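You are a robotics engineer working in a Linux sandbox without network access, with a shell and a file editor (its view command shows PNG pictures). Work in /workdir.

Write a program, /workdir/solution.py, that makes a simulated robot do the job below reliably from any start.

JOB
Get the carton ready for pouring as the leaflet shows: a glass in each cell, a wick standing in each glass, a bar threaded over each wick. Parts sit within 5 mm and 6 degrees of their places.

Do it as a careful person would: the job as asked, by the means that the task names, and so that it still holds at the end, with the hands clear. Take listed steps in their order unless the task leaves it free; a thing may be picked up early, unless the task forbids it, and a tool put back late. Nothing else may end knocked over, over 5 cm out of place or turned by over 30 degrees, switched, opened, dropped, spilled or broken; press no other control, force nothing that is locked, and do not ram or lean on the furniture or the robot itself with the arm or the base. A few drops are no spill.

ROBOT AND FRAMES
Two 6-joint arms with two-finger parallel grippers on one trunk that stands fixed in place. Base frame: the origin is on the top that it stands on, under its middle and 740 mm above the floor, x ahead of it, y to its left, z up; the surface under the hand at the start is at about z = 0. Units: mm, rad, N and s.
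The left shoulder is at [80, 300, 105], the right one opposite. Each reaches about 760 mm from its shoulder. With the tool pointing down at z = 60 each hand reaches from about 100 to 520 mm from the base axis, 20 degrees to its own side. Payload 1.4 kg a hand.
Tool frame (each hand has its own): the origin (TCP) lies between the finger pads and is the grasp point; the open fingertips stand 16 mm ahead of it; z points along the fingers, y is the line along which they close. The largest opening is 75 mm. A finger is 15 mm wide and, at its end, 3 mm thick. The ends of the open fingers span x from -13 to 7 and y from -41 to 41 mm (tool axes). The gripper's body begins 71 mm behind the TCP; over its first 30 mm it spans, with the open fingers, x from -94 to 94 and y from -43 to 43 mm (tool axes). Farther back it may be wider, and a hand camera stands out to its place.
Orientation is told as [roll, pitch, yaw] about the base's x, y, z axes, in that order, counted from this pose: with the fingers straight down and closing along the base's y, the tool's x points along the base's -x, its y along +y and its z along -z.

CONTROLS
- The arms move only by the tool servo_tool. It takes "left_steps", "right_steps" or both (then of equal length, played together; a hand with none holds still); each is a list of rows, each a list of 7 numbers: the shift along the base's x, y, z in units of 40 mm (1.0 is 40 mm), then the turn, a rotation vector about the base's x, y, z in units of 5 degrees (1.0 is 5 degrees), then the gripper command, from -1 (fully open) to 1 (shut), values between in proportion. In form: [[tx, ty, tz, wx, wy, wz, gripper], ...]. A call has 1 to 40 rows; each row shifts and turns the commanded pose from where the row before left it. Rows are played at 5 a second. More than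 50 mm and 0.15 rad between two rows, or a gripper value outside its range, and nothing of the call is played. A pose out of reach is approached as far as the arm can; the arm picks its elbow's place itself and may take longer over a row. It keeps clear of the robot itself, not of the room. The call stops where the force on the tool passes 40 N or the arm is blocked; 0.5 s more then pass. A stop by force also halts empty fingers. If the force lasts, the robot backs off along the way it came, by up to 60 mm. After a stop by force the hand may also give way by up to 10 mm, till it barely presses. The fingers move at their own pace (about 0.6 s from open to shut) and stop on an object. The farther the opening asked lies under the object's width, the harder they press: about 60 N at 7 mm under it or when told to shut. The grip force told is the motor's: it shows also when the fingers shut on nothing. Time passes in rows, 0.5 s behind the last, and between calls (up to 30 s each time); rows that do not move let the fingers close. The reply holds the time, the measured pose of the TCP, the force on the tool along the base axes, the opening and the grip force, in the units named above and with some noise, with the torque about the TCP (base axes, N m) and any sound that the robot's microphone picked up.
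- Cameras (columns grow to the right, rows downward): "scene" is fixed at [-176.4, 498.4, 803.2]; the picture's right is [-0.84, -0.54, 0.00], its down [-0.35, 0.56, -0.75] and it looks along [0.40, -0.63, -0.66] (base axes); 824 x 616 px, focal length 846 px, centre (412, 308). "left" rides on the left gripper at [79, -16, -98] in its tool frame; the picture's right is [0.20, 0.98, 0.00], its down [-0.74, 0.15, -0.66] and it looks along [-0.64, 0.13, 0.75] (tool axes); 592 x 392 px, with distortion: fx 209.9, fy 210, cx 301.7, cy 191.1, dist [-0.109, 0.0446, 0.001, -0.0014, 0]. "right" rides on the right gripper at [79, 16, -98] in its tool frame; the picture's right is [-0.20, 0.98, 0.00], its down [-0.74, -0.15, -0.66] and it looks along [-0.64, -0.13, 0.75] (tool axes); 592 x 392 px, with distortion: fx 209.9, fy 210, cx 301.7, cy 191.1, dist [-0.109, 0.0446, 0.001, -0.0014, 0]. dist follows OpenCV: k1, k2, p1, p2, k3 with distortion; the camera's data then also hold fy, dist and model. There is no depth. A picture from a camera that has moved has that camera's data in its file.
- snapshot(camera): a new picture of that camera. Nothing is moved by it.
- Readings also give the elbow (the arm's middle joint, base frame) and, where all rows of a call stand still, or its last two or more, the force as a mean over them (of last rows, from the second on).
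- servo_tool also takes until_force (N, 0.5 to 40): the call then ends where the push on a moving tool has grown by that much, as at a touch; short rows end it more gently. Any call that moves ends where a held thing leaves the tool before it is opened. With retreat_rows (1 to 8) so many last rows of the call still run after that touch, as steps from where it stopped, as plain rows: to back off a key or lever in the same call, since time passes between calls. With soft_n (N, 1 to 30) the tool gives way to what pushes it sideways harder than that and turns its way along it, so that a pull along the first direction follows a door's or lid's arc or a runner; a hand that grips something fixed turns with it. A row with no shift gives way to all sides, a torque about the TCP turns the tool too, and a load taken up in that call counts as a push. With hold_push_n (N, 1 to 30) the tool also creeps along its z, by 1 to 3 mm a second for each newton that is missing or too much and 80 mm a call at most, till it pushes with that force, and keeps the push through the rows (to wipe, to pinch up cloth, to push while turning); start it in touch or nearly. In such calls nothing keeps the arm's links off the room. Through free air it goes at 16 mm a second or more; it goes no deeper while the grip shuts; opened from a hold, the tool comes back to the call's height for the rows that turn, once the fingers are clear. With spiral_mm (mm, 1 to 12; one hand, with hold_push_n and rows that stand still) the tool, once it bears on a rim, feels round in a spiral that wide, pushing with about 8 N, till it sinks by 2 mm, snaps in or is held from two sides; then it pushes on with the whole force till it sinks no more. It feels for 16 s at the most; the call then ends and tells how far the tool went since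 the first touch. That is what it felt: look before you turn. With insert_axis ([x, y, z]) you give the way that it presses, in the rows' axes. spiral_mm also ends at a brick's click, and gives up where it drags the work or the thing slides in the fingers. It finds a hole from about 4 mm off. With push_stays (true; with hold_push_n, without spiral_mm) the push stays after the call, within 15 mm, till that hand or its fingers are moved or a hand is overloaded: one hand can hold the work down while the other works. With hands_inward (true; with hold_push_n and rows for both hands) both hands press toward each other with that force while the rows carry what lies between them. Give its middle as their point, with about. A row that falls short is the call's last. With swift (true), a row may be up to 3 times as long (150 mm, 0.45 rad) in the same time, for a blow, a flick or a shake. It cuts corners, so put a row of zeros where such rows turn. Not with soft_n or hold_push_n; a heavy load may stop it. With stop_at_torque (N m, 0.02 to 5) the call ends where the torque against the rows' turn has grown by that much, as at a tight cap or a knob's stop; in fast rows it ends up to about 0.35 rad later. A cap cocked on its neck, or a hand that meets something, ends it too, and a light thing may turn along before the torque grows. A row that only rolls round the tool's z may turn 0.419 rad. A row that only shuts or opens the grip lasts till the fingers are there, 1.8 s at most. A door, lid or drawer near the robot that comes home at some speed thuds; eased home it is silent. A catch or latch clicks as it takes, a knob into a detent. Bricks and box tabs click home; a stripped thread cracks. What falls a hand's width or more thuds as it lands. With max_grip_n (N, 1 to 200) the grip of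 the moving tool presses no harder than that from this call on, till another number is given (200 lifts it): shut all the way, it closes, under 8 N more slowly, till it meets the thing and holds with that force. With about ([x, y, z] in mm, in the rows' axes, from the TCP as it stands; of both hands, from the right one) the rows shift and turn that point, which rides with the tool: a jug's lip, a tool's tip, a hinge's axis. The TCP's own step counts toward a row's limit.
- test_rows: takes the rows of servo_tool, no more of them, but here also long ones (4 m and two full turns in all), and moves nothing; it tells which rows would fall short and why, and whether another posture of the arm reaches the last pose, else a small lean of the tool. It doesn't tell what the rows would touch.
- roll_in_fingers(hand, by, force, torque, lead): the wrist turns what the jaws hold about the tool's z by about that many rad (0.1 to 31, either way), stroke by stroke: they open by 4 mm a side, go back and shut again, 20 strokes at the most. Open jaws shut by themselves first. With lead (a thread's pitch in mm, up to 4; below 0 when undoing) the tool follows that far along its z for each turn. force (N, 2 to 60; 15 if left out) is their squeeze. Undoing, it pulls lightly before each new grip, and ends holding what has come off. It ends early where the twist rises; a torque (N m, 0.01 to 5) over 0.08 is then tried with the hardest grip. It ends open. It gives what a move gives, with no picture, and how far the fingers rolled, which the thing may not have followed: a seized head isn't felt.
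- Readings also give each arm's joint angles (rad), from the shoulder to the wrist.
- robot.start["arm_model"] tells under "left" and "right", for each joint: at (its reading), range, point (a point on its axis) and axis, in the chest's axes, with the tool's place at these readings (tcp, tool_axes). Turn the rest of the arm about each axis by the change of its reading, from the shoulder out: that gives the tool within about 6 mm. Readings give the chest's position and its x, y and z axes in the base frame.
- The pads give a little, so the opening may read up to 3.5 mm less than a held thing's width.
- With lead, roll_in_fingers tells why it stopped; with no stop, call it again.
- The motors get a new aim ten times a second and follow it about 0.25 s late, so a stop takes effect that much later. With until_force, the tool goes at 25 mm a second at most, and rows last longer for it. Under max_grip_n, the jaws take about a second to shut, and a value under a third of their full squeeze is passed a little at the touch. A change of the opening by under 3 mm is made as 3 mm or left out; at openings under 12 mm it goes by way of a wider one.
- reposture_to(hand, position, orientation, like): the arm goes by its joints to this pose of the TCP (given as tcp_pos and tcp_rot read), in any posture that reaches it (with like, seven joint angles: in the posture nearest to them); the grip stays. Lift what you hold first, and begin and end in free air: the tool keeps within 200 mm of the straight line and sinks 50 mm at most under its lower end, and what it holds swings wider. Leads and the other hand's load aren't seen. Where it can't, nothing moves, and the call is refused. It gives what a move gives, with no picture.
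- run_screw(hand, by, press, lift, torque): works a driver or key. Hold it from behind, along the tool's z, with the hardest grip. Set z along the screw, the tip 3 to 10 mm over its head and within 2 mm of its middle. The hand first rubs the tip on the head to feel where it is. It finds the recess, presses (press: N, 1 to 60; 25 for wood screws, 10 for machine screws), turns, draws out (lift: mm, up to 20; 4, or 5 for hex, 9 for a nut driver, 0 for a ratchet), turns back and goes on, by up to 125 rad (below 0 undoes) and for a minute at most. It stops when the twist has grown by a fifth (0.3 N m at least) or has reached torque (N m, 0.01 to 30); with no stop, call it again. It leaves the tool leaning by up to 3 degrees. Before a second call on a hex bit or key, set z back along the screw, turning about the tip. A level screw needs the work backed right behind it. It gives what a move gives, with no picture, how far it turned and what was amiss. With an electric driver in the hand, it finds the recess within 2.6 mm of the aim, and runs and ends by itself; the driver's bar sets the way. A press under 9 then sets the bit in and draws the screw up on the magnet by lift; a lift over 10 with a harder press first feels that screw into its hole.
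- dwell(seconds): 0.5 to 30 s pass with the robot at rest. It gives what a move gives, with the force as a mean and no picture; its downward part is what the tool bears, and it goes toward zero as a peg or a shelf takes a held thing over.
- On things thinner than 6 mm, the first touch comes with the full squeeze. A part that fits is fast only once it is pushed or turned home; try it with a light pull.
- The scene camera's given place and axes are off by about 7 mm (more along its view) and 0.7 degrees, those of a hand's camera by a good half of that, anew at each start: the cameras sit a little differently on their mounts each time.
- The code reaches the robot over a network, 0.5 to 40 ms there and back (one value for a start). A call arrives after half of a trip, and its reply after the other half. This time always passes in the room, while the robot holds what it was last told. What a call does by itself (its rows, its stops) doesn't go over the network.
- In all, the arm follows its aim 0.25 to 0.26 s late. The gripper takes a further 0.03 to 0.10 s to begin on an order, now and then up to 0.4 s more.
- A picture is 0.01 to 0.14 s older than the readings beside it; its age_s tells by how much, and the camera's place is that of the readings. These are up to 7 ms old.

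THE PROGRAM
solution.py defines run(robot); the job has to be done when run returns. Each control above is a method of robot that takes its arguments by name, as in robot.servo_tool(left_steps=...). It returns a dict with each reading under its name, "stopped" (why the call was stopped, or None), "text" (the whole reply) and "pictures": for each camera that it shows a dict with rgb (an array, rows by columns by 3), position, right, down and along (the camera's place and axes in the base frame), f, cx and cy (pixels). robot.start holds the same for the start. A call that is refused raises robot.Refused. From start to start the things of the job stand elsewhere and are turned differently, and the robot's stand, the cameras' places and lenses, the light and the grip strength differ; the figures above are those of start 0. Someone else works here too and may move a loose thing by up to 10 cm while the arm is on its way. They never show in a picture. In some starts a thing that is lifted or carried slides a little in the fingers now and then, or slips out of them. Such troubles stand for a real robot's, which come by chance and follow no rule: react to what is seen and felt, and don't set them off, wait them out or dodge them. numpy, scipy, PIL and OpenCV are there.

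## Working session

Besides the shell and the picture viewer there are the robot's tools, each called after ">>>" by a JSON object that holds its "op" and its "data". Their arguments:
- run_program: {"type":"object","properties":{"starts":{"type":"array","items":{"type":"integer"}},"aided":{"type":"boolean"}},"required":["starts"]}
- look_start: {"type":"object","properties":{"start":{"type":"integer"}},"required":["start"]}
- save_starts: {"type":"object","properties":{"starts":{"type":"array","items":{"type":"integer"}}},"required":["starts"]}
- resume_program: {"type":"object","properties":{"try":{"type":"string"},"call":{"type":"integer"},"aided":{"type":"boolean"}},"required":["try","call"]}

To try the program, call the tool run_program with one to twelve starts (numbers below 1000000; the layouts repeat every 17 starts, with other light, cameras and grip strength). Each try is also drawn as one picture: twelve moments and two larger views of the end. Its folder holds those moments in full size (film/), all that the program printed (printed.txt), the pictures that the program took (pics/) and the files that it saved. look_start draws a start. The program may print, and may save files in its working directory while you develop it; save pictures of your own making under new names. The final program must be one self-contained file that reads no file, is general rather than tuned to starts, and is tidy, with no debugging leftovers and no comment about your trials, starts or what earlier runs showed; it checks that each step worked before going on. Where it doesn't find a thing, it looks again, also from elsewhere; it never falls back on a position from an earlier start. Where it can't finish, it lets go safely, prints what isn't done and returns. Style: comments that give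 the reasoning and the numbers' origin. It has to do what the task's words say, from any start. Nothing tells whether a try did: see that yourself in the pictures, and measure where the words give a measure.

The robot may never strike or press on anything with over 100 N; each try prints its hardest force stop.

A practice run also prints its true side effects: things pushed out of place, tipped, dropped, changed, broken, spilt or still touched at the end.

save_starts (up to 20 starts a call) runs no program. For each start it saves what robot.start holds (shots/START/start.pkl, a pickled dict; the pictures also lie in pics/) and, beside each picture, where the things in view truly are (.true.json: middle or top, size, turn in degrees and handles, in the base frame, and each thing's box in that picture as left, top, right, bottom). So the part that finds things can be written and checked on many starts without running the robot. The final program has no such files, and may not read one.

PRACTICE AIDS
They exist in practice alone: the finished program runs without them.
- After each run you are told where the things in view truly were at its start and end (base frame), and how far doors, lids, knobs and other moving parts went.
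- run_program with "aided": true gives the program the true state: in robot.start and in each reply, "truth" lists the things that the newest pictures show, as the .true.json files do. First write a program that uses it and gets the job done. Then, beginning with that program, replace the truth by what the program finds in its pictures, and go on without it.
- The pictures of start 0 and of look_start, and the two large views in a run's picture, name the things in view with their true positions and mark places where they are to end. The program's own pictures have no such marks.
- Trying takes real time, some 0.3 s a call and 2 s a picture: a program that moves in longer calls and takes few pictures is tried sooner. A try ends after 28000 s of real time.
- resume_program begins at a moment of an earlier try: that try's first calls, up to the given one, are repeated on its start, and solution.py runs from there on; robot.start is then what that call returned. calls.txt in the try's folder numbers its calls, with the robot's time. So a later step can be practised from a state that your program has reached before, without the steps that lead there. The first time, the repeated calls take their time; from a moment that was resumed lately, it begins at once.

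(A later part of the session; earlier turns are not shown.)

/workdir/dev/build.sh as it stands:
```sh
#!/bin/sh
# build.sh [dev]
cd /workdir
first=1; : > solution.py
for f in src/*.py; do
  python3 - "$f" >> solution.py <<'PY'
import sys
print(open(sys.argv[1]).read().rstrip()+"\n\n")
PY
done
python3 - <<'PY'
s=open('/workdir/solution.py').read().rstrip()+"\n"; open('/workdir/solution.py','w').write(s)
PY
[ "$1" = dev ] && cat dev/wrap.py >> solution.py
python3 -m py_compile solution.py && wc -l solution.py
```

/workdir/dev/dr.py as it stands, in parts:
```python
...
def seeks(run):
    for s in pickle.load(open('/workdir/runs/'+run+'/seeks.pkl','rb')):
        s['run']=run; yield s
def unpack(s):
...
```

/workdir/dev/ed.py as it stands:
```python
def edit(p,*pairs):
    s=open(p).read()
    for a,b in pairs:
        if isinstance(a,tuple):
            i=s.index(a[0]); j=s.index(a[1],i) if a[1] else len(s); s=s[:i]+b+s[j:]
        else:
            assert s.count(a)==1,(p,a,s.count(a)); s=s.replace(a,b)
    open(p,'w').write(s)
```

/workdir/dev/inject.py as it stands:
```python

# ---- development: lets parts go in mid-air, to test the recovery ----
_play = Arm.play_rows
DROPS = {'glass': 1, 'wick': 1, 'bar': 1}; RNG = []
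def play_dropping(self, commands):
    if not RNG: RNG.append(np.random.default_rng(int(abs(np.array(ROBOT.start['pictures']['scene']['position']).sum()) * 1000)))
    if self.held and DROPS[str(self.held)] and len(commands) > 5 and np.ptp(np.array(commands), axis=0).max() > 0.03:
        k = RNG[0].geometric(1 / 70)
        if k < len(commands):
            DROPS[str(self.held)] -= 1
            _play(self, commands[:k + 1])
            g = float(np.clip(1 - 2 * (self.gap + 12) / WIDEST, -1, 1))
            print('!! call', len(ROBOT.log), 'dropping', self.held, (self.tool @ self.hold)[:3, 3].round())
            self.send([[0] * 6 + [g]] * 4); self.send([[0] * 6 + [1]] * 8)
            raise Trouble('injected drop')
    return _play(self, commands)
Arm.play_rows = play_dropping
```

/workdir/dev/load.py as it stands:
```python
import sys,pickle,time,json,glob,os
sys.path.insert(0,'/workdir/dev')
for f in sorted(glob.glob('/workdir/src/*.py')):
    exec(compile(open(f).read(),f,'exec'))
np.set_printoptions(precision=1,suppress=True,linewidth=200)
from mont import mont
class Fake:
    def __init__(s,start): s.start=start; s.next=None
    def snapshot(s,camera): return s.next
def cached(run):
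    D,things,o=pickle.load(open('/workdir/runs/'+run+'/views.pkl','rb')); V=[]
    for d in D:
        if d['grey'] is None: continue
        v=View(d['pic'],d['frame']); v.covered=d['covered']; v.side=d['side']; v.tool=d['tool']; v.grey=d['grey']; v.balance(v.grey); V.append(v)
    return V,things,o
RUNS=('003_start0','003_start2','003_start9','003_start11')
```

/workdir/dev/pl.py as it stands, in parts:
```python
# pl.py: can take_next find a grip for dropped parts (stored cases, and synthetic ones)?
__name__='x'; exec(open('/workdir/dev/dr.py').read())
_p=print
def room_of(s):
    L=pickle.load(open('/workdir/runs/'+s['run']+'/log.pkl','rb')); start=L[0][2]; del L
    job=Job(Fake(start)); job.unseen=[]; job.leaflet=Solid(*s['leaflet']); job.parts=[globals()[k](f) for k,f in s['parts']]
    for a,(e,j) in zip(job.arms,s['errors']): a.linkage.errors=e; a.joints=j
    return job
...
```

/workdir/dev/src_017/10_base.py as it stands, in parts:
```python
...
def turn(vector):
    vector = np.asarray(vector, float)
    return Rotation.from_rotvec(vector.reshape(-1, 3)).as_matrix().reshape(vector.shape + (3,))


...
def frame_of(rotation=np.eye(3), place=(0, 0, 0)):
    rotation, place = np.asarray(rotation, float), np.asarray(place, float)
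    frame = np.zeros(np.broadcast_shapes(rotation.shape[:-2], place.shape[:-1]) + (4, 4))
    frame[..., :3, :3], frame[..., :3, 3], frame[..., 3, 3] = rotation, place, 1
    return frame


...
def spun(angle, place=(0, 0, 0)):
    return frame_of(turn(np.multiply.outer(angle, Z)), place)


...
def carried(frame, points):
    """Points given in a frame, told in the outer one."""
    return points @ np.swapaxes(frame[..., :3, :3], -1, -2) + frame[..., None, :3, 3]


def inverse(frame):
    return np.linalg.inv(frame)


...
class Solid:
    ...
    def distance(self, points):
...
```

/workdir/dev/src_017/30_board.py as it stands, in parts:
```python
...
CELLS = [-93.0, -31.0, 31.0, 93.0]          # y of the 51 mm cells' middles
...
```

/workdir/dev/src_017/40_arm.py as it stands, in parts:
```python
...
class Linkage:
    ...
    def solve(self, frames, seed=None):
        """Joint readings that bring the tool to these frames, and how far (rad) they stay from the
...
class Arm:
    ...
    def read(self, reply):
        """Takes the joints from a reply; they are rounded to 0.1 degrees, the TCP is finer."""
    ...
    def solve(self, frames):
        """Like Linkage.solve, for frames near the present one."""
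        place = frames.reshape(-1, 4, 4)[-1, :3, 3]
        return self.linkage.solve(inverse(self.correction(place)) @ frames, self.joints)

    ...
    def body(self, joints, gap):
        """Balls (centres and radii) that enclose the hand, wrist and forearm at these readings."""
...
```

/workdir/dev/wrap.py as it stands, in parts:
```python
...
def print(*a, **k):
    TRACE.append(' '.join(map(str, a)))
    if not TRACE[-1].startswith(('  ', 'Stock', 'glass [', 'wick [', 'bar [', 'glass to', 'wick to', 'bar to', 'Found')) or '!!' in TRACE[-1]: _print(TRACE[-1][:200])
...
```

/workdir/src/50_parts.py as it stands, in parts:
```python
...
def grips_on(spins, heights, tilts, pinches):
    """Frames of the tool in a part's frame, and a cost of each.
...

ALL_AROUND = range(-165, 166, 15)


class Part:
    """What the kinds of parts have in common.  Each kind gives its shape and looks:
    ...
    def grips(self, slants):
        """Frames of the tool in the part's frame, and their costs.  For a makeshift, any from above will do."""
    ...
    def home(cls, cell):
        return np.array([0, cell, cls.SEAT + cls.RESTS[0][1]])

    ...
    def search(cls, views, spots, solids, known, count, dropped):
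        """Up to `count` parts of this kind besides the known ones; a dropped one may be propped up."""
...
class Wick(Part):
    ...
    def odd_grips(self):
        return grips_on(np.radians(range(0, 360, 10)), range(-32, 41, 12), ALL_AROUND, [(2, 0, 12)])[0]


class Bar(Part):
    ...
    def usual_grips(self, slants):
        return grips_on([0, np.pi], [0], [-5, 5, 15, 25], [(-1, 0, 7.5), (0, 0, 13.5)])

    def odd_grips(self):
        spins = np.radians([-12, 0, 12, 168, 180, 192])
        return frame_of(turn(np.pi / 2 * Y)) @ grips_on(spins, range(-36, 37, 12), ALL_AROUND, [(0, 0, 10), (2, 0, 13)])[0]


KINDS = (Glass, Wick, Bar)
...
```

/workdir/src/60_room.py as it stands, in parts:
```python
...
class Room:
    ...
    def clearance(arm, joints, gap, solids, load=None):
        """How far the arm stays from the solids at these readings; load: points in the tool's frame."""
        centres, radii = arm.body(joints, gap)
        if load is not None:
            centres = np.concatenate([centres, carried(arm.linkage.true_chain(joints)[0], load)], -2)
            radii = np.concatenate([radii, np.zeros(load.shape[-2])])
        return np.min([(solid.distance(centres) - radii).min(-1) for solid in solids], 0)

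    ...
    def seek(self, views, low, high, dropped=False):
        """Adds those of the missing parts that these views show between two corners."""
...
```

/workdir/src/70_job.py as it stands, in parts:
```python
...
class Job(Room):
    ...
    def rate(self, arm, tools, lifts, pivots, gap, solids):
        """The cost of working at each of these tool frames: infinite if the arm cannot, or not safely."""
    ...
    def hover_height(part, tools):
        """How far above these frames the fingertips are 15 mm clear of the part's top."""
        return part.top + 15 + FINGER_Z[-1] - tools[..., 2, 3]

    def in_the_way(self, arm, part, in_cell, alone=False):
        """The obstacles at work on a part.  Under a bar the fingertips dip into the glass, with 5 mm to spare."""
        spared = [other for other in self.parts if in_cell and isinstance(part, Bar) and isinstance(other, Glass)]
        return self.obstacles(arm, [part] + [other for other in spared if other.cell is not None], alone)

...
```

```bash
cd /workdir && cat > /tmp/t.py <<'E'
import sys; sys.argv=['x','none']; exec(open('/workdir/dev/pl.py').read())
def best(job,p):
  for arm in job.arms:
    g,c=p.grips(0); tools=p.frame@g; low,room=arm.linkage.solve(tools); ok=room>.04; 
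    sol=job.in_the_way(arm,p,False,True)+p.solids
    r=job.rate(arm,tools,job.hover_height(p,tools),tools[:,:3,3],p.opening,sol)
    print(arm.side,len(g),'reach',ok.sum(),'rated',np.isfinite(r).sum())
    if not ok.any(): continue
    C=np.array([job.clearance(arm,low[ok],p.opening,[x]) for x in sol]); m=C[2:].min(0); print('   ground ok',(C[:2].min(0)>.3).sum(),'others ok',(m>1.5).sum(),'ground best',C[:2].min(0)[m>1.5].max(initial=-99).round(2)); 
    for i in np.argsort(-m)[:1]:
        k=2+np.argmin(C[2:,i]); cs,rs=arm.body(low[ok][i],p.opening); j=np.argmin(sol[k].distance(cs)-rs)
        print('   %.1f'%m[i],'against',sol[k].frame[:3,3],'ball',carried(inverse(tools[ok][i]),cs[j][None])[0],rs[j],'tool',tools[ok][i][:3,3],(100*tools[ok][i][:3,2]).round())
for run,xy,ax in (('019_start63',(-97.4,113.1),(-100,2)),('016_start31',(-89.8,17.4),(73,68)),('016_start31',(66.9,-25.2),(-19,-98)),('019_start68',(-66.7,-167.5),(-95,-31)),('019_start63',(24.9,-151.5),(100,8))):
    s=next(seeks(run)); job=room_of(s); job.parts=[k(frame_of(place=k.home(c))) for k in KINDS for c in CELLS][:-1]
    p=Bar(spun(np.arctan2(ax[1],ax[0]),(*xy,16))); job.parts.append(p); p.makeshift=True; print('==',run,xy); best(job,p)
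E
python3 /tmp/t.py
```

```text
== 019_start63 (-97.4, 113.1)
left 756 reach 350 rated 1
   ground ok 4 others ok 262 ground best 0.3
   3.7 against [-97.4 113.1  16. ] ball [  7.2 -15.5  15.7] 0 tool [-135.4  111.2   28.7] [  0.  21. -98.]
right 756 reach 374 rated 2
   ground ok 4 others ok 256 ground best 0.3
   3.7 against [-97.4 113.1  16. ] ball [ 7.2 15.5 15.7] 0 tool [-135.3  116.6   28.7] [ -0. -21. -98.]
== 016_start31 (-89.8, 17.4)
left 756 reach 224 rated 0
   ground ok 0 others ok 14 ground best -3.28
   3.7 against [-89.8  17.4  16. ] ball [ 7.2 15.5 15.7] 0 tool [-75.5  34.4  28.7] [ 14. -15. -98.]
right 756 reach 287 rated 0
   ground ok 3 others ok 6 ground best -4.51
   3.2 against [-89.8  17.4  16. ] ball [-5.  15.5 15.7] 0 tool [-92.7  18.4  28.8] [ 33.   3. -94.]
== 016_start31 (66.9, -25.2)
left 756 reach 44 rated 0
   ground ok 0 others ok 5 ground best -29.66
   3.7 against [ 66.9 -25.2  16. ] ball [  7.2 -15.5   8.7] 0 tool [77.4 19.9 24.1] [-27. -83. -49.]
right 756 reach 555 rated 0
   ground ok 5 others ok 17 ground best -2.84
   3.7 against [ 66.9 -25.2  16. ] ball [-5.  15.5 15.7] 0 tool [74.5 -0.2 28.7] [-20.   4. -98.]
== 019_start68 (-66.7, -167.5)
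left 756 reach 0 rated 0
right 756 reach 355 rated 1
   ground ok 3 others ok 126 ground best 0.3
   3.7 against [ -66.7 -167.5   16. ] ball [ 7.2 15.5 15.7] 0 tool [ -75.4 -173.2   28.7] [ -6.  20. -98.]
== 019_start63 (24.9, -151.5)
left 756 reach 0 rated 0
right 756 reach 238 rated 1
   ground ok 3 others ok 27 ground best 0.3
   3.7 against [  24.9 -151.5   16. ] ball [-5.  15.5 15.7] 0 tool [  63.  -151.2   28.7] [ -2.  21. -98.]
```

```bash
cd /workdir && python3 - <<'E'
exec(open('dev/ed.py').read())
edit('src/50_parts.py',
 ('[(-1, 0, 7.5), (0, 0, 13.5)])','[(-1, 0, 7.5)] + TIP_PINCHES)'),
 ('''        spins = np.radians([-12, 0, 12, 168, 180, 192])
        return frame_of(turn(np.pi / 2 * Y)) @ grips_on(spins, range(-36, 37, 12), ALL_AROUND, [(0, 0, 10), (2, 0, 13)])[0]
''','''        spins = np.radians([-12, 0, 12, 168, 180, 192])
        grips = grips_on(spins, range(-36, 37, 12), ALL_AROUND, [(0, 0, 10)] + TIP_PINCHES)[0]
        return frame_of(turn(np.pi / 2 * Y)) @ grips
'''),
 ('''ALL_AROUND = range(-165, 166, 15)
''','''ALL_AROUND = range(-165, 166, 15)
# The middle and the two corners of the fingers' ends, for what lies flat on the board.
TIP_PINCHES = [(1, 0, 14), (5, 0, 14.2), (-3, 0, 14.2)]
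'''),
 ('ALL_AROUND, [(2, 0, 12)])[0]','ALL_AROUND, [(2, 0, 12), (5, 0, 14.2)])[0]'))
E
export OMP_NUM_THREADS=1; timeout 570 python3 dev/pl.py synth 1 24 019_start70 019_start68 > /tmp/o1.txt & timeout 570 python3 dev/pl.py synth 2 24 019_start63 016_start31 > /tmp/o2.txt; wait; cat /tmp/o1.txt /tmp/o2.txt; python3 /tmp/t.py | grep -A8 "66.9\|17.4"
```

```text
Glass none/usual/makeshift [ 0 12  4]
Wick none/usual/makeshift [ 0 14  2]
Bar none/usual/makeshift [ 0 12  4]
016_start31 Bar [-89.8  17.4  16. ] axis [73. 68.  0.] d 9 9 s
Glass none/usual/makeshift [ 0 11  5]
Wick none/usual/makeshift [ 0 13  3]
Bar none/usual/makeshift [1 9 6]
== 016_start31 (-89.8, 17.4)
left 1512 reach 446 rated 0
   ground ok 20 others ok 28 ground best -2.11
   3.4 against [-89.8  17.4  16. ] ball [ -5.  -15.5  15.7] 0 tool [-75.   35.2  29.7] [ 14. -15. -98.]
right 1512 reach 581 rated 0
   ground ok 56 others ok 14 ground best -2.61
   3.6 against [-89.8  17.4  16. ] ball [ 7.2 15.5  8.7] 0 tool [-70.1  39.6  29.3] [ 62.  37. -69.]
== 016_start31 (66.9, -25.2)
left 1512 reach 89 rated 0
   ground ok 0 others ok 12 ground best -26.53
   3.7 against [ 66.9 -25.2  16. ] ball [  7.2 -15.5   8.7] 0 tool [77.6 21.2 23.7] [-27. -83. -49.]
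right 1512 reach 1107 rated 0
   ground ok 96 others ok 40 ground best -1.47
   3.5 against [ 66.9 -25.2  16. ] ball [  7.2 -15.5  15.7] 0 tool [75.9 21.4 25.8] [-10. -49. -87.]
== 019_start68 (-66.7, -167.5)
left 1512 reach 0 rated 0
right 1512 reach 711 rated 19
   ground ok 62 others ok 259 ground best 1.5
   3.7 against [ -66.7 -167.5   16. ] ball [ 7.2 15.5 15.7] 0 tool [ -34.2 -160.1   30.5] [ 42.  33. -85.]
== 019_start63 (24.9, -151.5)
left 1512 reach 0 rated 0
right 1512 reach 474 rated 13
```

```bash
cd /workdir && sed -i "s/DROPS = {'glass': 1, 'wick': 1, 'bar': 1}/DROPS = {'glass': 1, 'wick': 1, 'bar': 2}/; s/geometric(1 \/ 70)/geometric(1 \/ 50)/" dev/inject.py && dev/build.sh dev && cat dev/inject.py >> solution.py && python3 -m py_compile solution.py
```

```text
2140 solution.py
```

>>> {"op": "run_program", "data": {"starts": [63,68,69,70,73], "aided": true}}

```text
start 63: the program did not end by itself; ended at 1097 s after 696 calls; force stops 0; side effects: none; picture: runs/020_start63/film.png
truly, at the start (base frame, mm): petal glass middle [226.0, 187.0, 43.0], turned 150.0 degrees; long wick middle [275.0, -315.0, 59.0], turned -90.0 degrees; centring bar middle [275.0, -415.0, 28.0], turned -90.0 degrees; petal glass middle [266.0, -92.0, 43.0], turned 178.0 degrees; long wick middle [335.0, -315.0, 59.0], turned -90.0 degrees; centring bar middle [335.0, -415.0, 28.0], turned -90.0 degrees; petal glass middle [503.0, 184.0, 43.0], turned -166.0 degrees; long wick middle [395.0, -315.0, 59.0], turned -90.0 degrees; centring bar middle [395.0, -415.0, 28.0], turned -90.0 degrees; petal glass middle [444.0, -164.0, 43.0], turned 33.0 degrees; long wick middle [455.0, -315.0, 59.0], turned -90.0 degrees; centring bar middle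 [455.0, -415.0, 28.0], turned -90.0 degrees; pouring carton middle [365.0, -120.0, 30.0], turned -90.0 degrees; dark grey work board middle [365.0, -120.0, 14.0], turned -90.0 degrees; wicking leaflet middle [638.0, -129.0, 133.0], turned -90.0 degrees
truly, at the end (base frame, mm): petal glass middle [366.0, -26.0, 46.0], turned 89.0 degrees; long wick middle [366.0, -151.0, 69.0], turned -67.0 degrees; centring bar middle [365.0, -213.0, 79.0], turned -180.0 degrees; petal glass middle [364.0, -213.0, 46.0], turned 90.0 degrees; long wick middle [365.0, -214.0, 69.0], turned -78.0 degrees; centring bar middle [367.0, -152.0, 79.0], turned 1.0 degrees; petal glass middle [365.0, -89.0, 46.0], turned 134.0 degrees; long wick middle [364.0, -89.0, 69.0], turned -41.0 degrees; centring bar middle [395.0, -415.0, 28.0], turned -90.0 degrees; petal glass middle [366.0, -151.0, 46.0], turned 135.0 degrees; long wick middle [366.0, -26.0, 69.0], turned -56.0 degrees; centring bar middle [455.0, -415.0, 28.0], turned -90.0 degrees; pouring carton middle [365.0, -120.0, 30.0], turned -90.0 degrees; dark grey work board middle [365.0, -120.0, 14.0], turned -90.0 degrees
!! call 50 dropping glass [-64. -67.  95.]
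Trouble: injected drop
Trouble: the glass has slid too far to go there
!! call 329 dropping wick [ -49. -114.  144.]
Trouble: injected drop
!! call 528 dropping bar [ -57. -235.   79.]
Trouble: injected drop
  !! call 606 stopped: stopped in row 7 (right hand): the held thing left the tool; the commanded pose is now the measured one
Trouble: the right arm stopped in row 7 (right hand): the held thing left the tool; the commanded pose is now the measured one
!! call 646 dropping bar [  1. -33. 103.]
Trouble: injected drop
The wick at [  0. -32.  69.] is gone.

start 68: the program ran to its end; ended at 1424 s after 840 calls; force stops 0; side effects: none; picture: runs/020_start68/film.png
truly, at the start (base frame, mm): petal glass middle [248.0, 32.0, 43.0], turned -2.0 degrees; long wick middle [225.0, -365.0, 59.0], turned -90.0 degrees; centring bar middle [225.0, -465.0, 28.0], turned -90.0 degrees; petal glass middle [156.0, 25.0, 43.0], turned 49.0 degrees; long wick middle [285.0, -365.0, 59.0], turned -90.0 degrees; centring bar middle [285.0, -465.0, 28.0], turned -90.0 degrees; petal glass middle [313.0, 172.0, 43.0], turned 80.0 degrees; long wick middle [345.0, -365.0, 59.0], turned -90.0 degrees; centring bar middle [345.0, -465.0, 28.0], turned -90.0 degrees; petal glass middle [410.0, -97.0, 43.0], turned -88.0 degrees; long wick middle [405.0, -365.0, 59.0], turned -90.0 degrees; centring bar middle [405.0, -465.0, 28.0], turned -90.0 degrees; pouring carton middle [315.0, -170.0, 30.0], turned -90.0 degrees; dark grey work board middle [315.0, -170.0, 14.0], turned -90.0 degrees; wicking leaflet middle [590.0, -198.0, 133.0], turned -90.0 degrees
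truly, at the end (base frame, mm): petal glass middle [315.0, -201.0, 46.0], turned 45.0 degrees; long wick middle [314.0, -263.0, 69.0], turned -54.0 degrees; centring bar middle [315.0, -263.0, 79.0], turned 1.0 degrees; petal glass middle [316.0, -138.0, 46.0], turned 45.0 degrees; long wick middle [315.0, -139.0, 69.0], turned -45.0 degrees; centring bar middle [315.0, -201.0, 79.0], turned -1.0 degrees; petal glass middle [316.0, -76.0, 46.0], turned 90.0 degrees; long wick middle [315.0, -201.0, 69.0], turned -54.0 degrees; centring bar middle [316.0, -139.0, 79.0], turned 0.0 degrees; petal glass middle [315.0, -263.0, 46.0], turned 46.0 degrees; long wick middle [316.0, -77.0, 69.0], turned -31.0 degrees; centring bar middle [315.0, -77.0, 79.0], turned 0.0 degrees; pouring carton middle [315.0, -170.0, 30.0], turned -90.0 degrees; dark grey work board middle [315.0, -170.0, 14.0], turned -90.0 degrees; wicking leaflet middle [590.0, -198.0, 133.0], turned -90.0 degrees
!! call 49 dropping glass [-13.  32.  93.]
Trouble: injected drop
!! call 246 dropping wick [ -1. -93.  73.]
Trouble: injected drop
!! call 506 dropping bar [  87. -182.  101.]
Trouble: injected drop
!! call 545 dropping bar [ -1.  31. 118.]
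Trouble: injected drop
The wick at [-1. 31. 69.] is gone.
Trouble: the wick is not where it should be
calls 841 pictures 417 clock 1423.9 cpu 570

start 69: the program ran to its end; ended at 1536 s after 892 calls; force stops 0; side effects: none; picture: runs/020_start69/film.png
truly, at the start (base frame, mm): petal glass middle [219.0, 134.0, 43.0], turned 166.0 degrees; long wick middle [275.0, -315.0, 59.0], turned -90.0 degrees; centring bar middle [275.0, -415.0, 28.0], turned -90.0 degrees; petal glass middle [278.0, -164.0, 43.0], turned -120.0 degrees; long wick middle [335.0, -315.0, 59.0], turned -90.0 degrees; centring bar middle [335.0, -415.0, 28.0], turned -90.0 degrees; petal glass middle [389.0, 207.0, 43.0], turned 160.0 degrees; long wick middle [395.0, -315.0, 59.0], turned -90.0 degrees; centring bar middle [395.0, -415.0, 28.0], turned -90.0 degrees; petal glass middle [494.0, -183.0, 43.0], turned -73.0 degrees; long wick middle [455.0, -315.0, 59.0], turned -90.0 degrees; centring bar middle [455.0, -415.0, 28.0], turned -90.0 degrees; pouring carton middle [365.0, -120.0, 30.0], turned -90.0 degrees; dark grey work board middle [365.0, -120.0, 14.0], turned -90.0 degrees; wicking leaflet middle [640.0, -129.0, 133.0], turned -91.0 degrees
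truly, at the end (base frame, mm): petal glass middle [367.0, -88.0, 46.0], turned 90.0 degrees; long wick middle [365.0, -212.0, 69.0], turned -69.0 degrees; centring bar middle [366.0, -212.0, 79.0], turned -1.0 degrees; petal glass middle [366.0, -213.0, 46.0], turned 45.0 degrees; long wick middle [365.0, -28.0, 69.0], turned 0.0 degrees; centring bar middle [366.0, -152.0, 79.0], turned -1.0 degrees; petal glass middle [365.0, -27.0, 46.0], turned -45.0 degrees; long wick middle [365.0, -151.0, 69.0], turned -56.0 degrees; centring bar middle [366.0, -88.0, 79.0], turned 0.0 degrees; petal glass middle [365.0, -151.0, 46.0], turned 90.0 degrees; long wick middle [366.0, -88.0, 69.0], turned -67.0 degrees; centring bar middle [364.0, -28.0, 79.0], turned 0.0 degrees; pouring carton middle [366.0, -120.0, 30.0], turned -90.0 degrees; dark grey work board middle [365.0, -120.0, 14.0], turned -90.0 degrees; wicking leaflet middle [640.0, -129.0, 133.0], turned -91.0 degrees
!! call 48 dropping glass [-49. -99. 104.]
Trouble: injected drop
!! call 340 dropping wick [   7. -133.  154.]
Trouble: injected drop
Trouble: the fingers missed the wick
!! call 658 dropping bar [ -91. -294.   53.]
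Trouble: injected drop
!! call 826 dropping bar [ 69.  37. 138.]
Trouble: injected drop
calls 893 pictures 422 clock 1535.5 cpu 622

start 70: the program ran to its end; ended at 1036 s after 715 calls; force stops 0; side effects: none; picture: runs/020_start70/film.png
truly, at the start (base frame, mm): petal glass middle [307.0, 159.0, 43.0], turned -54.0 degrees; long wick middle [275.0, -415.0, 59.0], turned -90.0 degrees; centring bar middle [275.0, -515.0, 28.0], turned -90.0 degrees; petal glass middle [263.0, -29.0, 43.0], turned -115.0 degrees; long wick middle [335.0, -415.0, 59.0], turned -90.0 degrees; centring bar middle [335.0, -515.0, 28.0], turned -90.0 degrees; petal glass middle [402.0, 127.0, 43.0], turned -130.0 degrees; long wick middle [395.0, -415.0, 59.0], turned -90.0 degrees; centring bar middle [395.0, -515.0, 28.0], turned -90.0 degrees; petal glass middle [463.0, -79.0, 43.0], turned 75.0 degrees; long wick middle [455.0, -415.0, 59.0], turned -90.0 degrees; centring bar middle [455.0, -515.0, 28.0], turned -90.0 degrees; pouring carton middle [365.0, -220.0, 30.0], turned -90.0 degrees; dark grey work board middle [365.0, -220.0, 14.0], turned -90.0 degrees
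truly, at the end (base frame, mm): petal glass middle [365.0, -188.0, 46.0], turned 1.0 degrees; long wick middle [366.0, -190.0, 69.0], turned -38.0 degrees; centring bar middle [366.0, -313.0, 79.0], turned 0.0 degrees; petal glass middle [365.0, -127.0, 46.0], turned -135.0 degrees; long wick middle [365.0, -251.0, 69.0], turned -66.0 degrees; centring bar middle [366.0, -251.0, 79.0], turned 0.0 degrees; petal glass middle [365.0, -314.0, 46.0], turned 90.0 degrees; long wick middle [366.0, -313.0, 69.0], turned 79.0 degrees; centring bar middle [365.0, -189.0, 79.0], turned 0.0 degrees; petal glass middle [365.0, -250.0, 46.0], turned 45.0 degrees; long wick middle [365.0, -127.0, 69.0], turned -43.0 degrees; centring bar middle [366.0, -128.0, 79.0], turned 0.0 degrees; pouring carton middle [365.0, -220.0, 30.0], turned -90.0 degrees; dark grey work board middle [365.0, -220.0, 14.0], turned -90.0 degrees; wicking leaflet middle [635.0, -220.0, 133.0], turned -90.0 degrees
!! call 59 dropping glass [ -3. -92.  65.]
Trouble: injected drop
!! call 314 dropping wick [ -12. -138.  139.]
Trouble: injected drop
!! call 505 dropping bar [ -83. -238.   67.]
Trouble: injected drop
!! call 571 dropping bar [ -31. -294.   32.]
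Trouble: injected drop
calls 716 pictures 358 clock 1036.4 cpu 522

start 73: the program ran to its end; ended at 1161 s after 763 calls; force stops 0; side effects: none; picture: runs/020_start73/film.png
truly, at the start (base frame, mm): petal glass middle [279.0, -1.0, 43.0], turned -43.0 degrees; long wick middle [275.0, -365.0, 59.0], turned -90.0 degrees; centring bar middle [275.0, -465.0, 28.0], turned -90.0 degrees; petal glass middle [285.0, -127.0, 43.0], turned 138.0 degrees; long wick middle [335.0, -365.0, 59.0], turned -90.0 degrees; centring bar middle [335.0, -465.0, 28.0], turned -90.0 degrees; petal glass middle [407.0, 89.0, 43.0], turned -145.0 degrees; long wick middle [395.0, -365.0, 59.0], turned -90.0 degrees; centring bar middle [395.0, -465.0, 28.0], turned -90.0 degrees; petal glass middle [499.0, -13.0, 43.0], turned -91.0 degrees; long wick middle [455.0, -365.0, 59.0], turned -90.0 degrees; centring bar middle [455.0, -465.0, 28.0], turned -90.0 degrees; pouring carton middle [365.0, -170.0, 30.0], turned -90.0 degrees; dark grey work board middle [365.0, -170.0, 14.0], turned -90.0 degrees
truly, at the end (base frame, mm): petal glass middle [364.0, -263.0, 46.0], turned -90.0 degrees; long wick middle [364.0, -263.0, 69.0], turned -86.0 degrees; centring bar middle [364.0, -264.0, 79.0], turned 0.0 degrees; petal glass middle [365.0, -201.0, 46.0], turned 135.0 degrees; long wick middle [365.0, -201.0, 69.0], turned -56.0 degrees; centring bar middle [365.0, -201.0, 79.0], turned 0.0 degrees; petal glass middle [365.0, -78.0, 46.0], turned 45.0 degrees; long wick middle [365.0, -139.0, 69.0], turned -50.0 degrees; centring bar middle [366.0, -139.0, 79.0], turned 0.0 degrees; petal glass middle [366.0, -138.0, 46.0], turned -135.0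 degrees; long wick middle [364.0, -77.0, 69.0], turned 151.0 degrees; centring bar middle [365.0, -78.0, 79.0], turned 0.0 degrees; pouring carton middle [365.0, -170.0, 30.0], turned -90.0 degrees; dark grey work board middle [365.0, -170.0, 14.0], turned -90.0 degrees; wicking leaflet middle [635.0, -170.0, 133.0], turned -90.0 degrees
!! call 59 dropping glass [ -3. -92.  58.]
Trouble: injected drop
Trouble: the glass is not where it should be
!! call 352 dropping wick [ 95. -19. 123.]
Trouble: injected drop
Trouble: the wick is not seen in the fingers
Trouble: the wick is not where it should be
Trouble: there is no room for the hand at the wick
Trouble: the wick is not where it should be
!! call 582 dropping bar [ -18. -166.  112.]
Trouble: injected drop
!! call 608 dropping bar [ -19. -171.   16.]
Trouble: injected drop
calls 764 pictures 394 clock 1160.6 cpu 526
```

```bash
cd /workdir; ls runs/020_start63; tail -5 runs/020_start63/printed.txt | cut -c1-300; tail -12 runs/020_start63/calls.txt | cut -c1-150; dmesg 2>/dev/null | tail -5; free -m; nproc; ls -la runs/020_start68/log.pkl
```

```text
calls.txt
film
film.png
pics
printed.txt
seeks.pkl
solution.py
  !! call 606 stopped: stopped in row 7 (right hand): the held thing left the tool; the commanded pose is now the measured one
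Trouble: the right arm stopped in row 7 (right hand): the held thing left the tool; the commanded pose is now the measured one
!! call 646 dropping bar [  1. -33. 103.]
Trouble: injected drop
The wick at [  0. -32.  69.] is gone.
685 1073.3 s snapshot
686 1076.5 s servo_tool
687 1076.5 s snapshot
688 1081.6 s servo_tool
689 1081.6 s snapshot
690 1084.3 s servo_tool
691 1084.3 s snapshot
692 1088.5 s servo_tool
693 1088.5 s snapshot
694 1092.0 s servo_tool
695 1092.0 s snapshot
696 1096.6 s snapshot
               total        used        free      shared  buff/cache   available
Mem:            3984         382        3084          13         757        3602
Swap:              0           0           0
2
-rw-r--r-- 1 agent agent 203319658 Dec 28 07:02 runs/020_start68/log.pkl
```

```bash
cd /workdir && cat > /tmp/t.py <<'E'
__name__='x'; exec(open('/workdir/dev/dr.py').read())
import tracemalloc,resource
tracemalloc.start()
def rep(t): print(t,'now %.0f peak %.0f MB, rss %.0f'%(*np.array(tracemalloc.get_traced_memory())/1e6,resource.getrusage(0).ru_maxrss/1e3)); tracemalloc.reset_peak()
for s in seeks('020_start63'):
    if s['n']<640: continue
    V,room,missing=unpack(s); print(s['n'],len(V),missing); rep('views'); t=time.time()
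    room.seek(V,s['low'],s['high'],s['dropped']); rep('seek %.0f s'%(time.time()-t)); del V
E
export OMP_NUM_THREADS=1; python3 /tmp/t.py
```

```text
661 5 {'Wick': (array([  1., -31.,  69.]), 1, -67.0), 'Bar': (array([  2., -32.,  79.]), 0, 1.0)}
views now 122 peak 130 MB, rss 222
Found []
Found [('bar', [1.6, -32.6, 79.2], 0.0, 0.65)]
seek 14 s now 122 peak 268 MB, rss 378
697 22 {'Wick': (array([  1., -31.,  69.]), 1, -67.0)}
views now 426 peak 435 MB, rss 531
Found []
seek 6 s now 426 peak 443 MB, rss 539
```

```bash
cd /workdir && f(){ awk "/$2/,/$3/" runs/$1/trace.txt | grep -v "settle" | cut -c1-175 | sed 's/  */ /g'; }; f 020_start69 "dropping wick" "^Stock" | grep -v "wick ok.*tilt [0-9] yaw" | head -50
```

```text
!! call 340 dropping wick [ 7. -133. 154.]
Trouble: injected drop
 #353 glass ok 0.93 (0.76 0.00) at [ 0.8 31.9 46.1] moved [-0.1 0.1 0.1] tilt 0 yaw -44 err [-0.2 -0.1 0.1] true tilt 0 yaw 90
 #353 glass ok 0.92 (0.71 0.71) at [ -0.6 -31.1 46. ] moved [-0.1 0.1 0. ] tilt 0 yaw -180 err [ 0.4 -0.1 0. ] true tilt 0 yaw 90
 #353 bar ok 0.72 (0.65 0.65) at [ -89.9 -295. 28.2] moved [-0.2 -0.4 0. ] tilt 1 yaw 90 err [ 1.1 -0. 0.2] true tilt 0 yaw -90
 #353 bar ok 0.84 (0.79 0.00) at [ -30.1 -294.9 28.2] moved [-0.3 -0. 0.1] tilt 0 yaw 90 err [0.9 0.1 0.2] true tilt 0 yaw -90
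 #353 bar ok 0.93 (0.86 0.00) at [ 29.6 -295. 28. ] moved [-0.5 0. -0.1] tilt 0 yaw 90 err [ 0.6 -0. -0. ] true tilt 0 yaw -90
 #353 bar ok 0.94 (0.89 0.00) at [ 89.5 -295. 27.9] moved [-0.7 0.2 -0. ] tilt 0 yaw 90 err [ 0.5 0. -0.1] true tilt 0 yaw -90
 #353 glass ok 0.88 (0.69 0.69) at [ -0.1 -93.3 46. ] moved [-0.2 -0.2 -0.1] tilt 0 yaw -45 err [-0.1 -0.3 -0. ] true tilt 0 yaw 45
Found [('wick', [-3.0, -185.7, 18.9], 1.67, 0.65)]
wick [ -3. -185.7 18.9] right 9.3 fault inf 
 #356 wick ok 1.00 (0.68 0.69) at [ -3.2 -185.7 18.9] moved [-0.3 0. 0. ] tilt 95 yaw 64 err [0.8 1.3 0.9] true tilt 95 yaw 135
 #358 wick ok 1.00 (0.69 0.70) at [ -3.4 -185.7 18.9] moved [-0.1 -0. 0. ] tilt 95 yaw 64 err [0.6 1.3 0.9] true tilt 95 yaw 135
 #361 wick ok 0.97 (0.56 0.58) at [ -3.4 -185.7 18.9] moved [-0.1 0. 0. ] tilt 95 yaw 64 err [0.6 1.3 0.9] true tilt 95 yaw 135
 #366 wick ok 1.00 (0.74 0.74) at [ -3.5 -186.2 42.4] moved [-0. -0.1 0.2] tilt 98 yaw 39 err [0.5 0.8 1.4] true tilt 98 yaw 125
wick to [ -70. -180. 27.7] cost 3.3
 #369 wick ok 1.00 (0.70 0.71) at [ -69.1 -179.7 50.8] moved [0.1 0. 0.2] tilt 101 yaw 39 err [0.9 0.3 0.8] true tilt 101 yaw 124
 #371 wick ok 1.00 (0.70 0.71) at [ -69.1 -179.7 50.9] moved [0.1 0. 0.2] tilt 101 yaw 39 err [0.9 1.3 0.9] true tilt 101 yaw 124
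 #374 wick ok 1.00 (0.66 0.67) at [ -69.1 -180. 42.7] moved [0.1 0.1 0.3] tilt 101 yaw 43 err [0.9 1. 0.7] true tilt 100 yaw 131
 #376 wick ok 1.00 (0.68 0.69) at [ -69. -180.1 42.7] moved [0. 0. 0.2] tilt 100 yaw 43 err [1. 0.9 0.7] true tilt 100 yaw 131
 #380 wick ok 1.00 (0.65 0.67) at [ -68.7 -179.1 30.2] moved [-0. -0. 0.2] tilt 99 yaw 52 err [0.3 0.9 1.2] true tilt 98 yaw 143
 #383 wick ok 1.00 (0.62 0.63) at [ -69.8 -178.7 26.9] moved [-0.1 0. 0.3] tilt 99 yaw 58 err [0.2 1.3 0.9] true tilt 99 yaw 144
 #386 wick MOVED 1.00 (0.27 0.71) at [ -73.1 -177. 27.2] moved [-3.3 1.7 -0.5] tilt 101 yaw 64 err [-0.1 2. 9.2] true tilt 95 yaw 13
wick [ -73.1 -177. 27.2] right 6.5 fault inf 
 #390 wick ok 1.00 (0.68 0.69) at [ -73. -176.9 26.9] moved [ 0. 0.1 -0.3] tilt 101 yaw 64 err [-0. 2.1 8.9] true tilt 95 yaw 13
 #392 wick ok 1.00 (0.65 0.66) at [ -73. -176.9 26.6] moved [ 0.1 0. -0.4] tilt 101 yaw 64 err [0. 2.1 8.6] true tilt 95 yaw 13
 #394 wick ok 0.92 (0.53 0.61) at [ -72.8 -177. 25.4] moved [ 0.2 -0.1 -1.2] tilt 101 yaw 61 err [0.2 2. 7.4] true tilt 95 yaw 13
Trouble: the fingers missed the wick
 #407 bar ok 0.78 (0.73 0.73) at [ -90. -294.6 28.2] moved [-0.1 0.4 0. ] tilt 1 yaw 90 err [1. 0.4 0.2] true tilt 0 yaw -90
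 #407 bar ok 0.82 (0.76 0.00) at [ -30.2 -294.5 28.3] moved [-0.2 0.3 0.2] tilt 0 yaw 90 err [0.8 0.5 0.3] true tilt 0 yaw -90
 #407 bar ok 0.87 (0.80 0.00) at [ 29.4 -294.8 28.1] moved [-0.2 0.2 0.2] tilt 1 yaw 90 err [0.4 0.2 0.1] true tilt 0 yaw -90
 #407 glass ok 0.88 (0.66 0.66) at [ -0.4 -93.6 46. ] moved [-0.3 -0.3 0. ] tilt 1 yaw -44 err [-0.4 -0.6 -0. ] true tilt 0 yaw 45
Found [('wick', [-72.5, -178.1, 19.1], 1.67, 0.69)]
wick [ -72.5 -178.1 19.1] right 6.5 fault inf 
 #410 wick ok 1.00 (0.71 0.72) at [ -72.7 -178. 19.1] moved [-0.2 0.2 -0. ] tilt 96 yaw 83 err [0.3 1. 1.1] true tilt 95 yaw 13
 #412 wick ok 1.00 (0.71 0.72) at [ -72.8 -177.9 19.1] moved [-0.1 0.1 -0. ] tilt 96 yaw 83 err [0.2 1.1 1.1] true tilt 95 yaw 13
 #414 wick ok 1.00 (0.70 0.70) at [ -72.8 -177.9 19. ] moved [-0. 0. -0.] tilt 96 yaw 83 err [0.2 1.1 1. ] true tilt 95 yaw 13
 #419 wick ok 1.00 (0.64 0.66) at [ -71.4 -177.2 41.2] moved [-0. -0.1 0.2] tilt 98 yaw 51 err [0.6 0.8 0.2] true tilt 98 yaw 92
wick to [-105. -150. 18.7] cost 3.6
 #423 wick ok 1.00 (0.61 0.67) at [-104. -148.3 41.3] moved [-0.1 0. 0.1] tilt 98 yaw -51 err [ 1. -0.3 0.3] true tilt 98 yaw -14
 #425 wick ok 1.00 (0.60 0.68) at [-104. -148.4 41.4] moved [-0.1 0. 0.2] tilt 98 yaw -51 err [ 1. -0.4 0.4] true tilt 98 yaw -14
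 #428 wick ok 1.00 (0.57 0.68) at [-103.4 -151.9 34.2] moved [0.1 0.2 0.3] tilt 98 yaw -68 err [ 0.6 -0.9 0.2] true tilt 98 yaw -23
 #430 wick ok 1.00 (0.58 0.68) at [-103.4 -151.9 34.2] moved [0.2 0.2 0.3] tilt 98 yaw -68 err [ 0.6 -0.9 0.2] true tilt 98 yaw -23
 #434 wick ok 1.00 (0.48 0.68) at [-103.5 -148.4 22. ] moved [0.2 0.3 0.2] tilt 96 yaw -97 err [ 1.5 -0.4 0. ] true tilt 96 yaw -27
 #437 wick ok 1.00 (0.50 0.67) at [-104.3 -149.8 20.1] moved [0. 0.2 0. ] tilt 96 yaw -99 err [ 0.7 -0.8 0.1] true tilt 96 yaw -32
 #440 wick MOVED 0.80 (0.50 0.73) at [-106.8 -145.8 15.5] moved [-2. 4.5 -3.4] tilt 86 yaw 169 err [-0.8 4.2 -3.5] true tilt 96 yaw -28
 #442 wick ok 0.80 (0.73 0.81) at [-106.8 -145.7 15.3] moved [-0. 0.1 -0.3] tilt 85 yaw 168 err [-0.8 4.3 -3.7] true tilt 96 yaw -27
 #447 wick ok 0.63 (0.57 0.76) at [-106.2 -151.8 21.1] moved [ 0.1 -0.2 0. ] tilt 96 yaw -104 err [-1.2 2.2 -3.9] true tilt 103 yaw -30
 #450 wick MOVED 0.74 (0.48 0.77) at [-102.4 -150.5 22.2] moved [ 0.9 -1.1 1.3] tilt 92 yaw -131 err [ 0.6 1.5 -2.8] true tilt 103 yaw -25
 #455 wick ok 0.60 (0.70 0.74) at [-104.1 -150.3 21. ] moved [-0.1 0.2 -0. ] tilt 95 yaw -103 err [-0.1 1.7 -4. ] true tilt 104 yaw -18
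```

```bash
cd /workdir && f(){ awk "/$2/,/$3/" runs/$1/trace.txt | grep -v "settle" | cut -c1-175 | sed 's/  */ /g'; }; f 020_start73 "dropping wick" "^Stock" | grep -v "ok.*tilt [0-9] yaw" | head -50; tail -2 runs/020_start63/printed.txt | head -0; sed -n 585,612p runs/020_start63/calls.txt | cut -c1-100 | tr '\n' ';'
```

```text
!! call 352 dropping wick [ 95. -19. 123.]
Trouble: injected drop
 #356 wick LOST 0.26 (0.21 0.24) at [ 93.8 -18.6 124.7] moved [0. 0. 0.] tilt 9 yaw 35 err [-57.2 -12.6 91.7] true tilt 77 yaw -74
 #356 wick LOST 0.26 (0.21 0.28) at [ 93.8 -18.6 124.7] moved [0. 0. 0.] tilt 9 yaw 35 err [-57.2 -12.6 91.7] true tilt 77 yaw -74
Trouble: the wick is not seen in the fingers
 #359 wick LOST 0.29 (0.22 0.25) at [ 93.8 -18.8 124.7] moved [0. 0. 0.] tilt 9 yaw 35 err [-57.2 -12.8 91.7] true tilt 77 yaw -74
 #359 wick LOST 0.29 (0.22 0.30) at [ 93.8 -18.8 124.7] moved [0. 0. 0.] tilt 9 yaw 35 err [-57.2 -12.8 91.7] true tilt 77 yaw -74
wick to [105. -60. 59.] cost 2.2
 #362 wick LOST 0.22 (0.07 0.19) at [100. -59.9 85.8] moved [0. 0. 0.] tilt 4 yaw 30 err [-51. -53.9 52.8] true tilt 77 yaw -74
 #362 wick LOST 0.27 (0.07 0.22) at [100. -59.9 85.8] moved [0. 0. 0.] tilt 4 yaw 30 err [-51. -53.9 52.8] true tilt 77 yaw -74
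 #364 wick LOST 0.22 (0.06 0.18) at [100. -59.9 85.9] moved [0. 0. 0.] tilt 4 yaw 30 err [-51. -53.9 52.9] true tilt 77 yaw -74
 #364 wick LOST 0.27 (0.06 0.22) at [100. -59.9 85.9] moved [0. 0. 0.] tilt 4 yaw 30 err [-51. -53.9 52.9] true tilt 77 yaw -74
 #367 wick LOST 0.22 (0.05 0.17) at [102. -59.5 76.4] moved [0. 0. 0.] tilt 3 yaw 30 err [-49. -53.5 43.4] true tilt 77 yaw -74
 #367 wick LOST 0.28 (0.05 0.22) at [102. -59.5 76.4] moved [0. 0. 0.] tilt 3 yaw 30 err [-49. -53.5 43.4] true tilt 77 yaw -74
 #369 wick LOST 0.20 (0.05 0.17) at [102. -59.5 76.4] moved [0. 0. 0.] tilt 3 yaw 30 err [-49. -53.5 43.4] true tilt 77 yaw -74
 #369 wick LOST 0.30 (0.05 0.24) at [102. -59.5 76.4] moved [0. 0. 0.] tilt 3 yaw 30 err [-49. -53.5 43.4] true tilt 77 yaw -74
 #373 wick LOST 0.01 (0.01 0.06) at [104.5 -59.4 60.6] moved [0. 0. 0.] tilt 0 yaw 30 err [-46.5 -53.4 27.6] true tilt 77 yaw -74
 #373 wick LOST 0.38 (0.01 0.31) at [104.5 -59.4 60.6] moved [0. 0. 0.] tilt 0 yaw 30 err [-46.5 -53.4 27.6] true tilt 77 yaw -74
 #376 wick LOST 0.00 (0.00 0.06) at [104.1 -59.5 57.6] moved [0. 0. 0.] tilt 0 yaw 30 err [-46.9 -53.5 24.6] true tilt 77 yaw -74
 #376 wick LOST 0.26 (0.00 0.20) at [104.1 -59.5 57.6] moved [0. 0. 0.] tilt 0 yaw 30 err [-46.9 -53.5 24.6] true tilt 77 yaw -74
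 #379 wick LOST 0.08 (0.07 0.10) at [104.1 -59.5 59. ] moved [0. 0. 0.] tilt 0 yaw 30 err [-46.9 -53.5 26. ] true tilt 77 yaw -74
Trouble: the wick is not where it should be
Found [('wick', [139.4, -8.7, 30.9], 1.8, 0.32)]
wick [139.4 -8.7 30.9] right 7.0 fault inf 
 #393 wick ok 0.64 (0.42 0.48) at [139.4 -8.7 30.9] moved [-0. -0.1 -0. ] tilt 103 yaw 107 err [-11.6 -2.7 -2.1] true tilt 77 yaw -74
 #395 wick ok 0.69 (0.40 0.45) at [139.5 -8.7 30.9] moved [ 0. -0. 0.] tilt 103 yaw 107 err [-11.5 -2.7 -2.1] true tilt 77 yaw -74
 #397 wick ok 0.50 (0.34 0.37) at [139.5 -8.7 30.9] moved [0. 0. 0.] tilt 103 yaw 107 err [-11.5 -2.7 -2.1] true tilt 77 yaw -74
 #402 wick MOVED 0.80 (0.40 0.70) at [153.6 -6.1 55.7] moved [14.1 3.2 6.1] tilt 108 yaw 109 err [2.6 0.9 2.7] true tilt 74 yaw -71
wick to [105. -30. 26.9] cost 2.7
 #405 wick ok 0.84 (0.57 0.67) at [105.3 -31.5 47. ] moved [ 0.2 -0.1 -1.2] tilt 107 yaw 167 err [0.3 2.5 2. ] true tilt 73 yaw -11
 #407 wick ok 0.80 (0.56 0.67) at [105.3 -31.4 47.2] moved [ 0.2 0. -1. ] tilt 107 yaw 168 err [0.3 2.6 2.2] true tilt 73 yaw -11
 #409 wick MOVED 0.91 (0.57 0.68) at [105.9 -29.8 47.2] moved [ 0.8 1.6 -1. ] tilt 107 yaw 167 err [0.9 4.2 2.2] true tilt 73 yaw -11
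 #417 wick MOVED 0.90 (0.24 0.57) at [105.8 -27.2 32.3] moved [0.5 2.6 2.3] tilt 100 yaw 167 err [1.8 6.8 2.3] true tilt 81 yaw -13
 #425 wick MOVED 0.89 (0.12 0.52) at [106.3 -26. 31.4] moved [0.8 3.5 1.7] tilt 98 yaw 166 err [ 2.3 11. 2.4] true tilt 83 yaw -14
 #431 wick MOVED 0.91 (0.10 0.51) at [107.3 -25.4 30.1] moved [ 1.7 4.5 -0.1] tilt 98 yaw 167 err [ 4.3 14.6 2.1] true tilt 84 yaw -15
 #434 wick ok 0.82 (0.45 0.47) at [107.1 -25.2 30.1] moved [0.1 0.3 0. ] tilt 98 yaw 167 err [ 4.1 14.8 2.1] true tilt 84 yaw -15
 #436 wick ok 0.82 (0.46 0.49) at [107.2 -25.1 30.1] moved [ 0.1 0.4 -0. ] tilt 98 yaw 167 err [ 4.2 14.9 2.1] true tilt 84 yaw -15
Trouble: there is no room for the hand at the wick
 #439 wick ok 0.91 (0.49 0.50) at [107.3 -25. 30.1] moved [ 0.2 0.4 -0.1] tilt 98 yaw 167 err [ 4.3 15. 2.1] true tilt 84 yaw -15
wick to [105. -60. 59.] cost 2.8
 #442 wick LOST 0.36 (0.19 0.32) at [ 99.6 -59.8 78.7] moved [0. 0. 0.] tilt 3 yaw -30 err [ 0.6 0.2 -15.3] true tilt 177 yaw 151
 #442 wick LOST 0.35 (0.19 0.32) at [ 99.6 -59.8 78.7] moved [0. 0. 0.] tilt 3 yaw -30 err [ 0.6 0.2 -15.3] true tilt 177 yaw 151
 #444 wick LOST 0.32 (0.17 0.30) at [ 99.7 -59.8 78.8] moved [0. 0. 0.] tilt 3 yaw -30 err [ 0.7 0.2 -15.2] true tilt 177 yaw 151
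 #444 wick LOST 0.36 (0.17 0.31) at [ 99.7 -59.8 78.8] moved [0. 0. 0.] tilt 3 yaw -30 err [ 0.7 0.2 -15.2] true tilt 177 yaw 151
 #448 wick LOST 0.32 (0.12 0.29) at [103. -60.8 76.6] moved [0. 0. 0.] tilt 3 yaw -30 err [ 0. -0.8 -15.4] true tilt 177 yaw 151
 #448 wick LOST 0.36 (0.12 0.33) at [103. -60.8 76.6] moved [0. 0. 0.] tilt 3 yaw -30 err [ 0. -0.8 -15.4] true tilt 177 yaw 151
 #450 wick LOST 0.34 (0.13 0.30) at [103.3 -60.7 76.5] moved [0. 0. 0.] tilt 3 yaw -30 err [ 0.3 0.3 -15.5] true tilt 177 yaw 151
 #450 wick LOST 0.33 (0.13 0.29) at [103.3 -60.7 76.5] moved [0. 0. 0.] tilt 3 yaw -30 err [ 0.3 0.3 -15.5] true tilt 177 yaw 151
 #455 wick LOST 0.36 (0.17 0.36) at [105.2 -60.5 61.4] moved [0. 0. 0.] tilt 1 yaw -31 err [ 0.2 -0.5 -15.6] true tilt 178 yaw 150
 #455 wick LOST 0.41 (0.17 0.37) at [105.2 -60.5 61.4] moved [0. 0. 0.] tilt 1 yaw -31 err [ 0.2 -0.5 -15.6] true tilt 178 yaw 150
585 883.7 s servo_tool;586 883.7 s snapshot;587 883.8 s snapshot;588 886.5 s servo_tool;589 886.5 s snapshot;590 886.6 s snapshot;591 888.6 s servo_tool;592 892.0 s servo_tool;593 892.0 s snapshot;594 893.2 s servo_tool;595 898.6 s servo_tool;596 898.6 s snapshot;597 900.4 s servo_tool;598 900.4 s snapshot;599 902.4 s servo_tool;600 902.4 s snapshot;601 904.8 s servo_tool;602 905.5 s servo_tool;603 907.9 s servo_tool;604 907.9 s snapshot;605 908.0 s snapshot;606 912.5 s servo_tool;607 913.6 s servo_tool;608 914.6 s servo_tool;609 918.1 s servo_tool;610 920.2 s servo_tool;611 922.7 s servo_tool;612 922.7 s snapshot;
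```

```bash
cd /workdir && cat > /tmp/t.py <<'E'
import pickle,numpy as np,re
for run in ('020_start73','020_start69','020_start68','020_start70','019_start63','019_start69','019_start70'):
    L=pickle.load(open('runs/'+run+'/log.pkl','rb'))
    n=int(re.search(r'call (\d+) dropping wick',open('runs/'+run+'/trace.txt').read())[1])
    print(run,[(l[2]['right_finger_gap'],l[2]['right_grip_force']) for l in L[n-6:n+6] if l[0]=='servo_tool'])
    G=np.array([l[2]['right_finger_gap'] for l in L if l[0]=='servo_tool']); print('    ',np.unique(G[G<5],return_counts=True))
E
python3 /tmp/t.py
```

```text
020_start73 [(1.2, 38.4), (1.2, 37.6), (1.2, 38.1), (1.2, 37.8), (13.3, 0.1), (0.9, 0.1), (0.9, 0.1), (0.9, 0.2)]
     (array([0. , 0.9, 1.2, 1.3, 1.6]), array([ 2,  8,  4, 21, 46]))
020_start69 [(1.6, 60.3), (1.6, 13.3), (1.6, 13.7), (1.6, 13.9), (13.6, 0.1), (0.0, 45.8), (0.0, 46.4), (26.0, 0.1), (75.0, 0.0), (75.0, 0.0)]
     (array([0. , 1.6]), array([ 9, 60]))
020_start68 [(1.8, 10.8), (1.8, 11.1), (13.6, 0.0), (1.5, 12.9), (1.5, 13.4)]
     (array([0. , 1.3, 1.5, 1.8]), array([ 6,  7, 32,  6]))
020_start70 [(1.4, 55.4), (1.9, 14.1), (1.9, 13.8), (1.9, 14.1), (13.8, 0.2), (0.0, 16.3), (0.0, 16.1), (25.9, 0.1), (75.1, 0.0), (75.1, 0.1)]
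     (array([0. , 1.4, 1.6, 1.9]), array([ 4,  2, 55,  3]))
019_start63 [(1.5, 9.2), (1.5, 8.5), (1.8, 10.5), (1.8, 9.7), (13.8, 0.1), (0.0, 13.7), (0.0, 13.1), (26.1, 0.0), (74.7, 0.1), (74.7, 0.1)]
     (array([0. , 1.5, 1.8]), array([ 2, 20, 16]))
019_start69 [(1.6, 59.6), (1.6, 12.4), (1.6, 12.7), (1.6, 13.2), (13.6, 0.1), (0.0, 46.0), (0.0, 46.1), (26.0, 0.0), (74.7, 0.1), (74.7, 0.0)]
     (array([0. , 1.6]), array([ 2, 30]))
019_start70 [(1.4, 56.4), (1.6, 11.9), (1.6, 11.8), (1.6, 12.2), (13.5, 0.1), (0.0, 43.3), (0.0, 42.8), (25.9, 0.0), (74.8, 0.0), (74.8, 0.1)]
     (array([0. , 1.4, 1.6]), array([ 2,  1, 32]))
```

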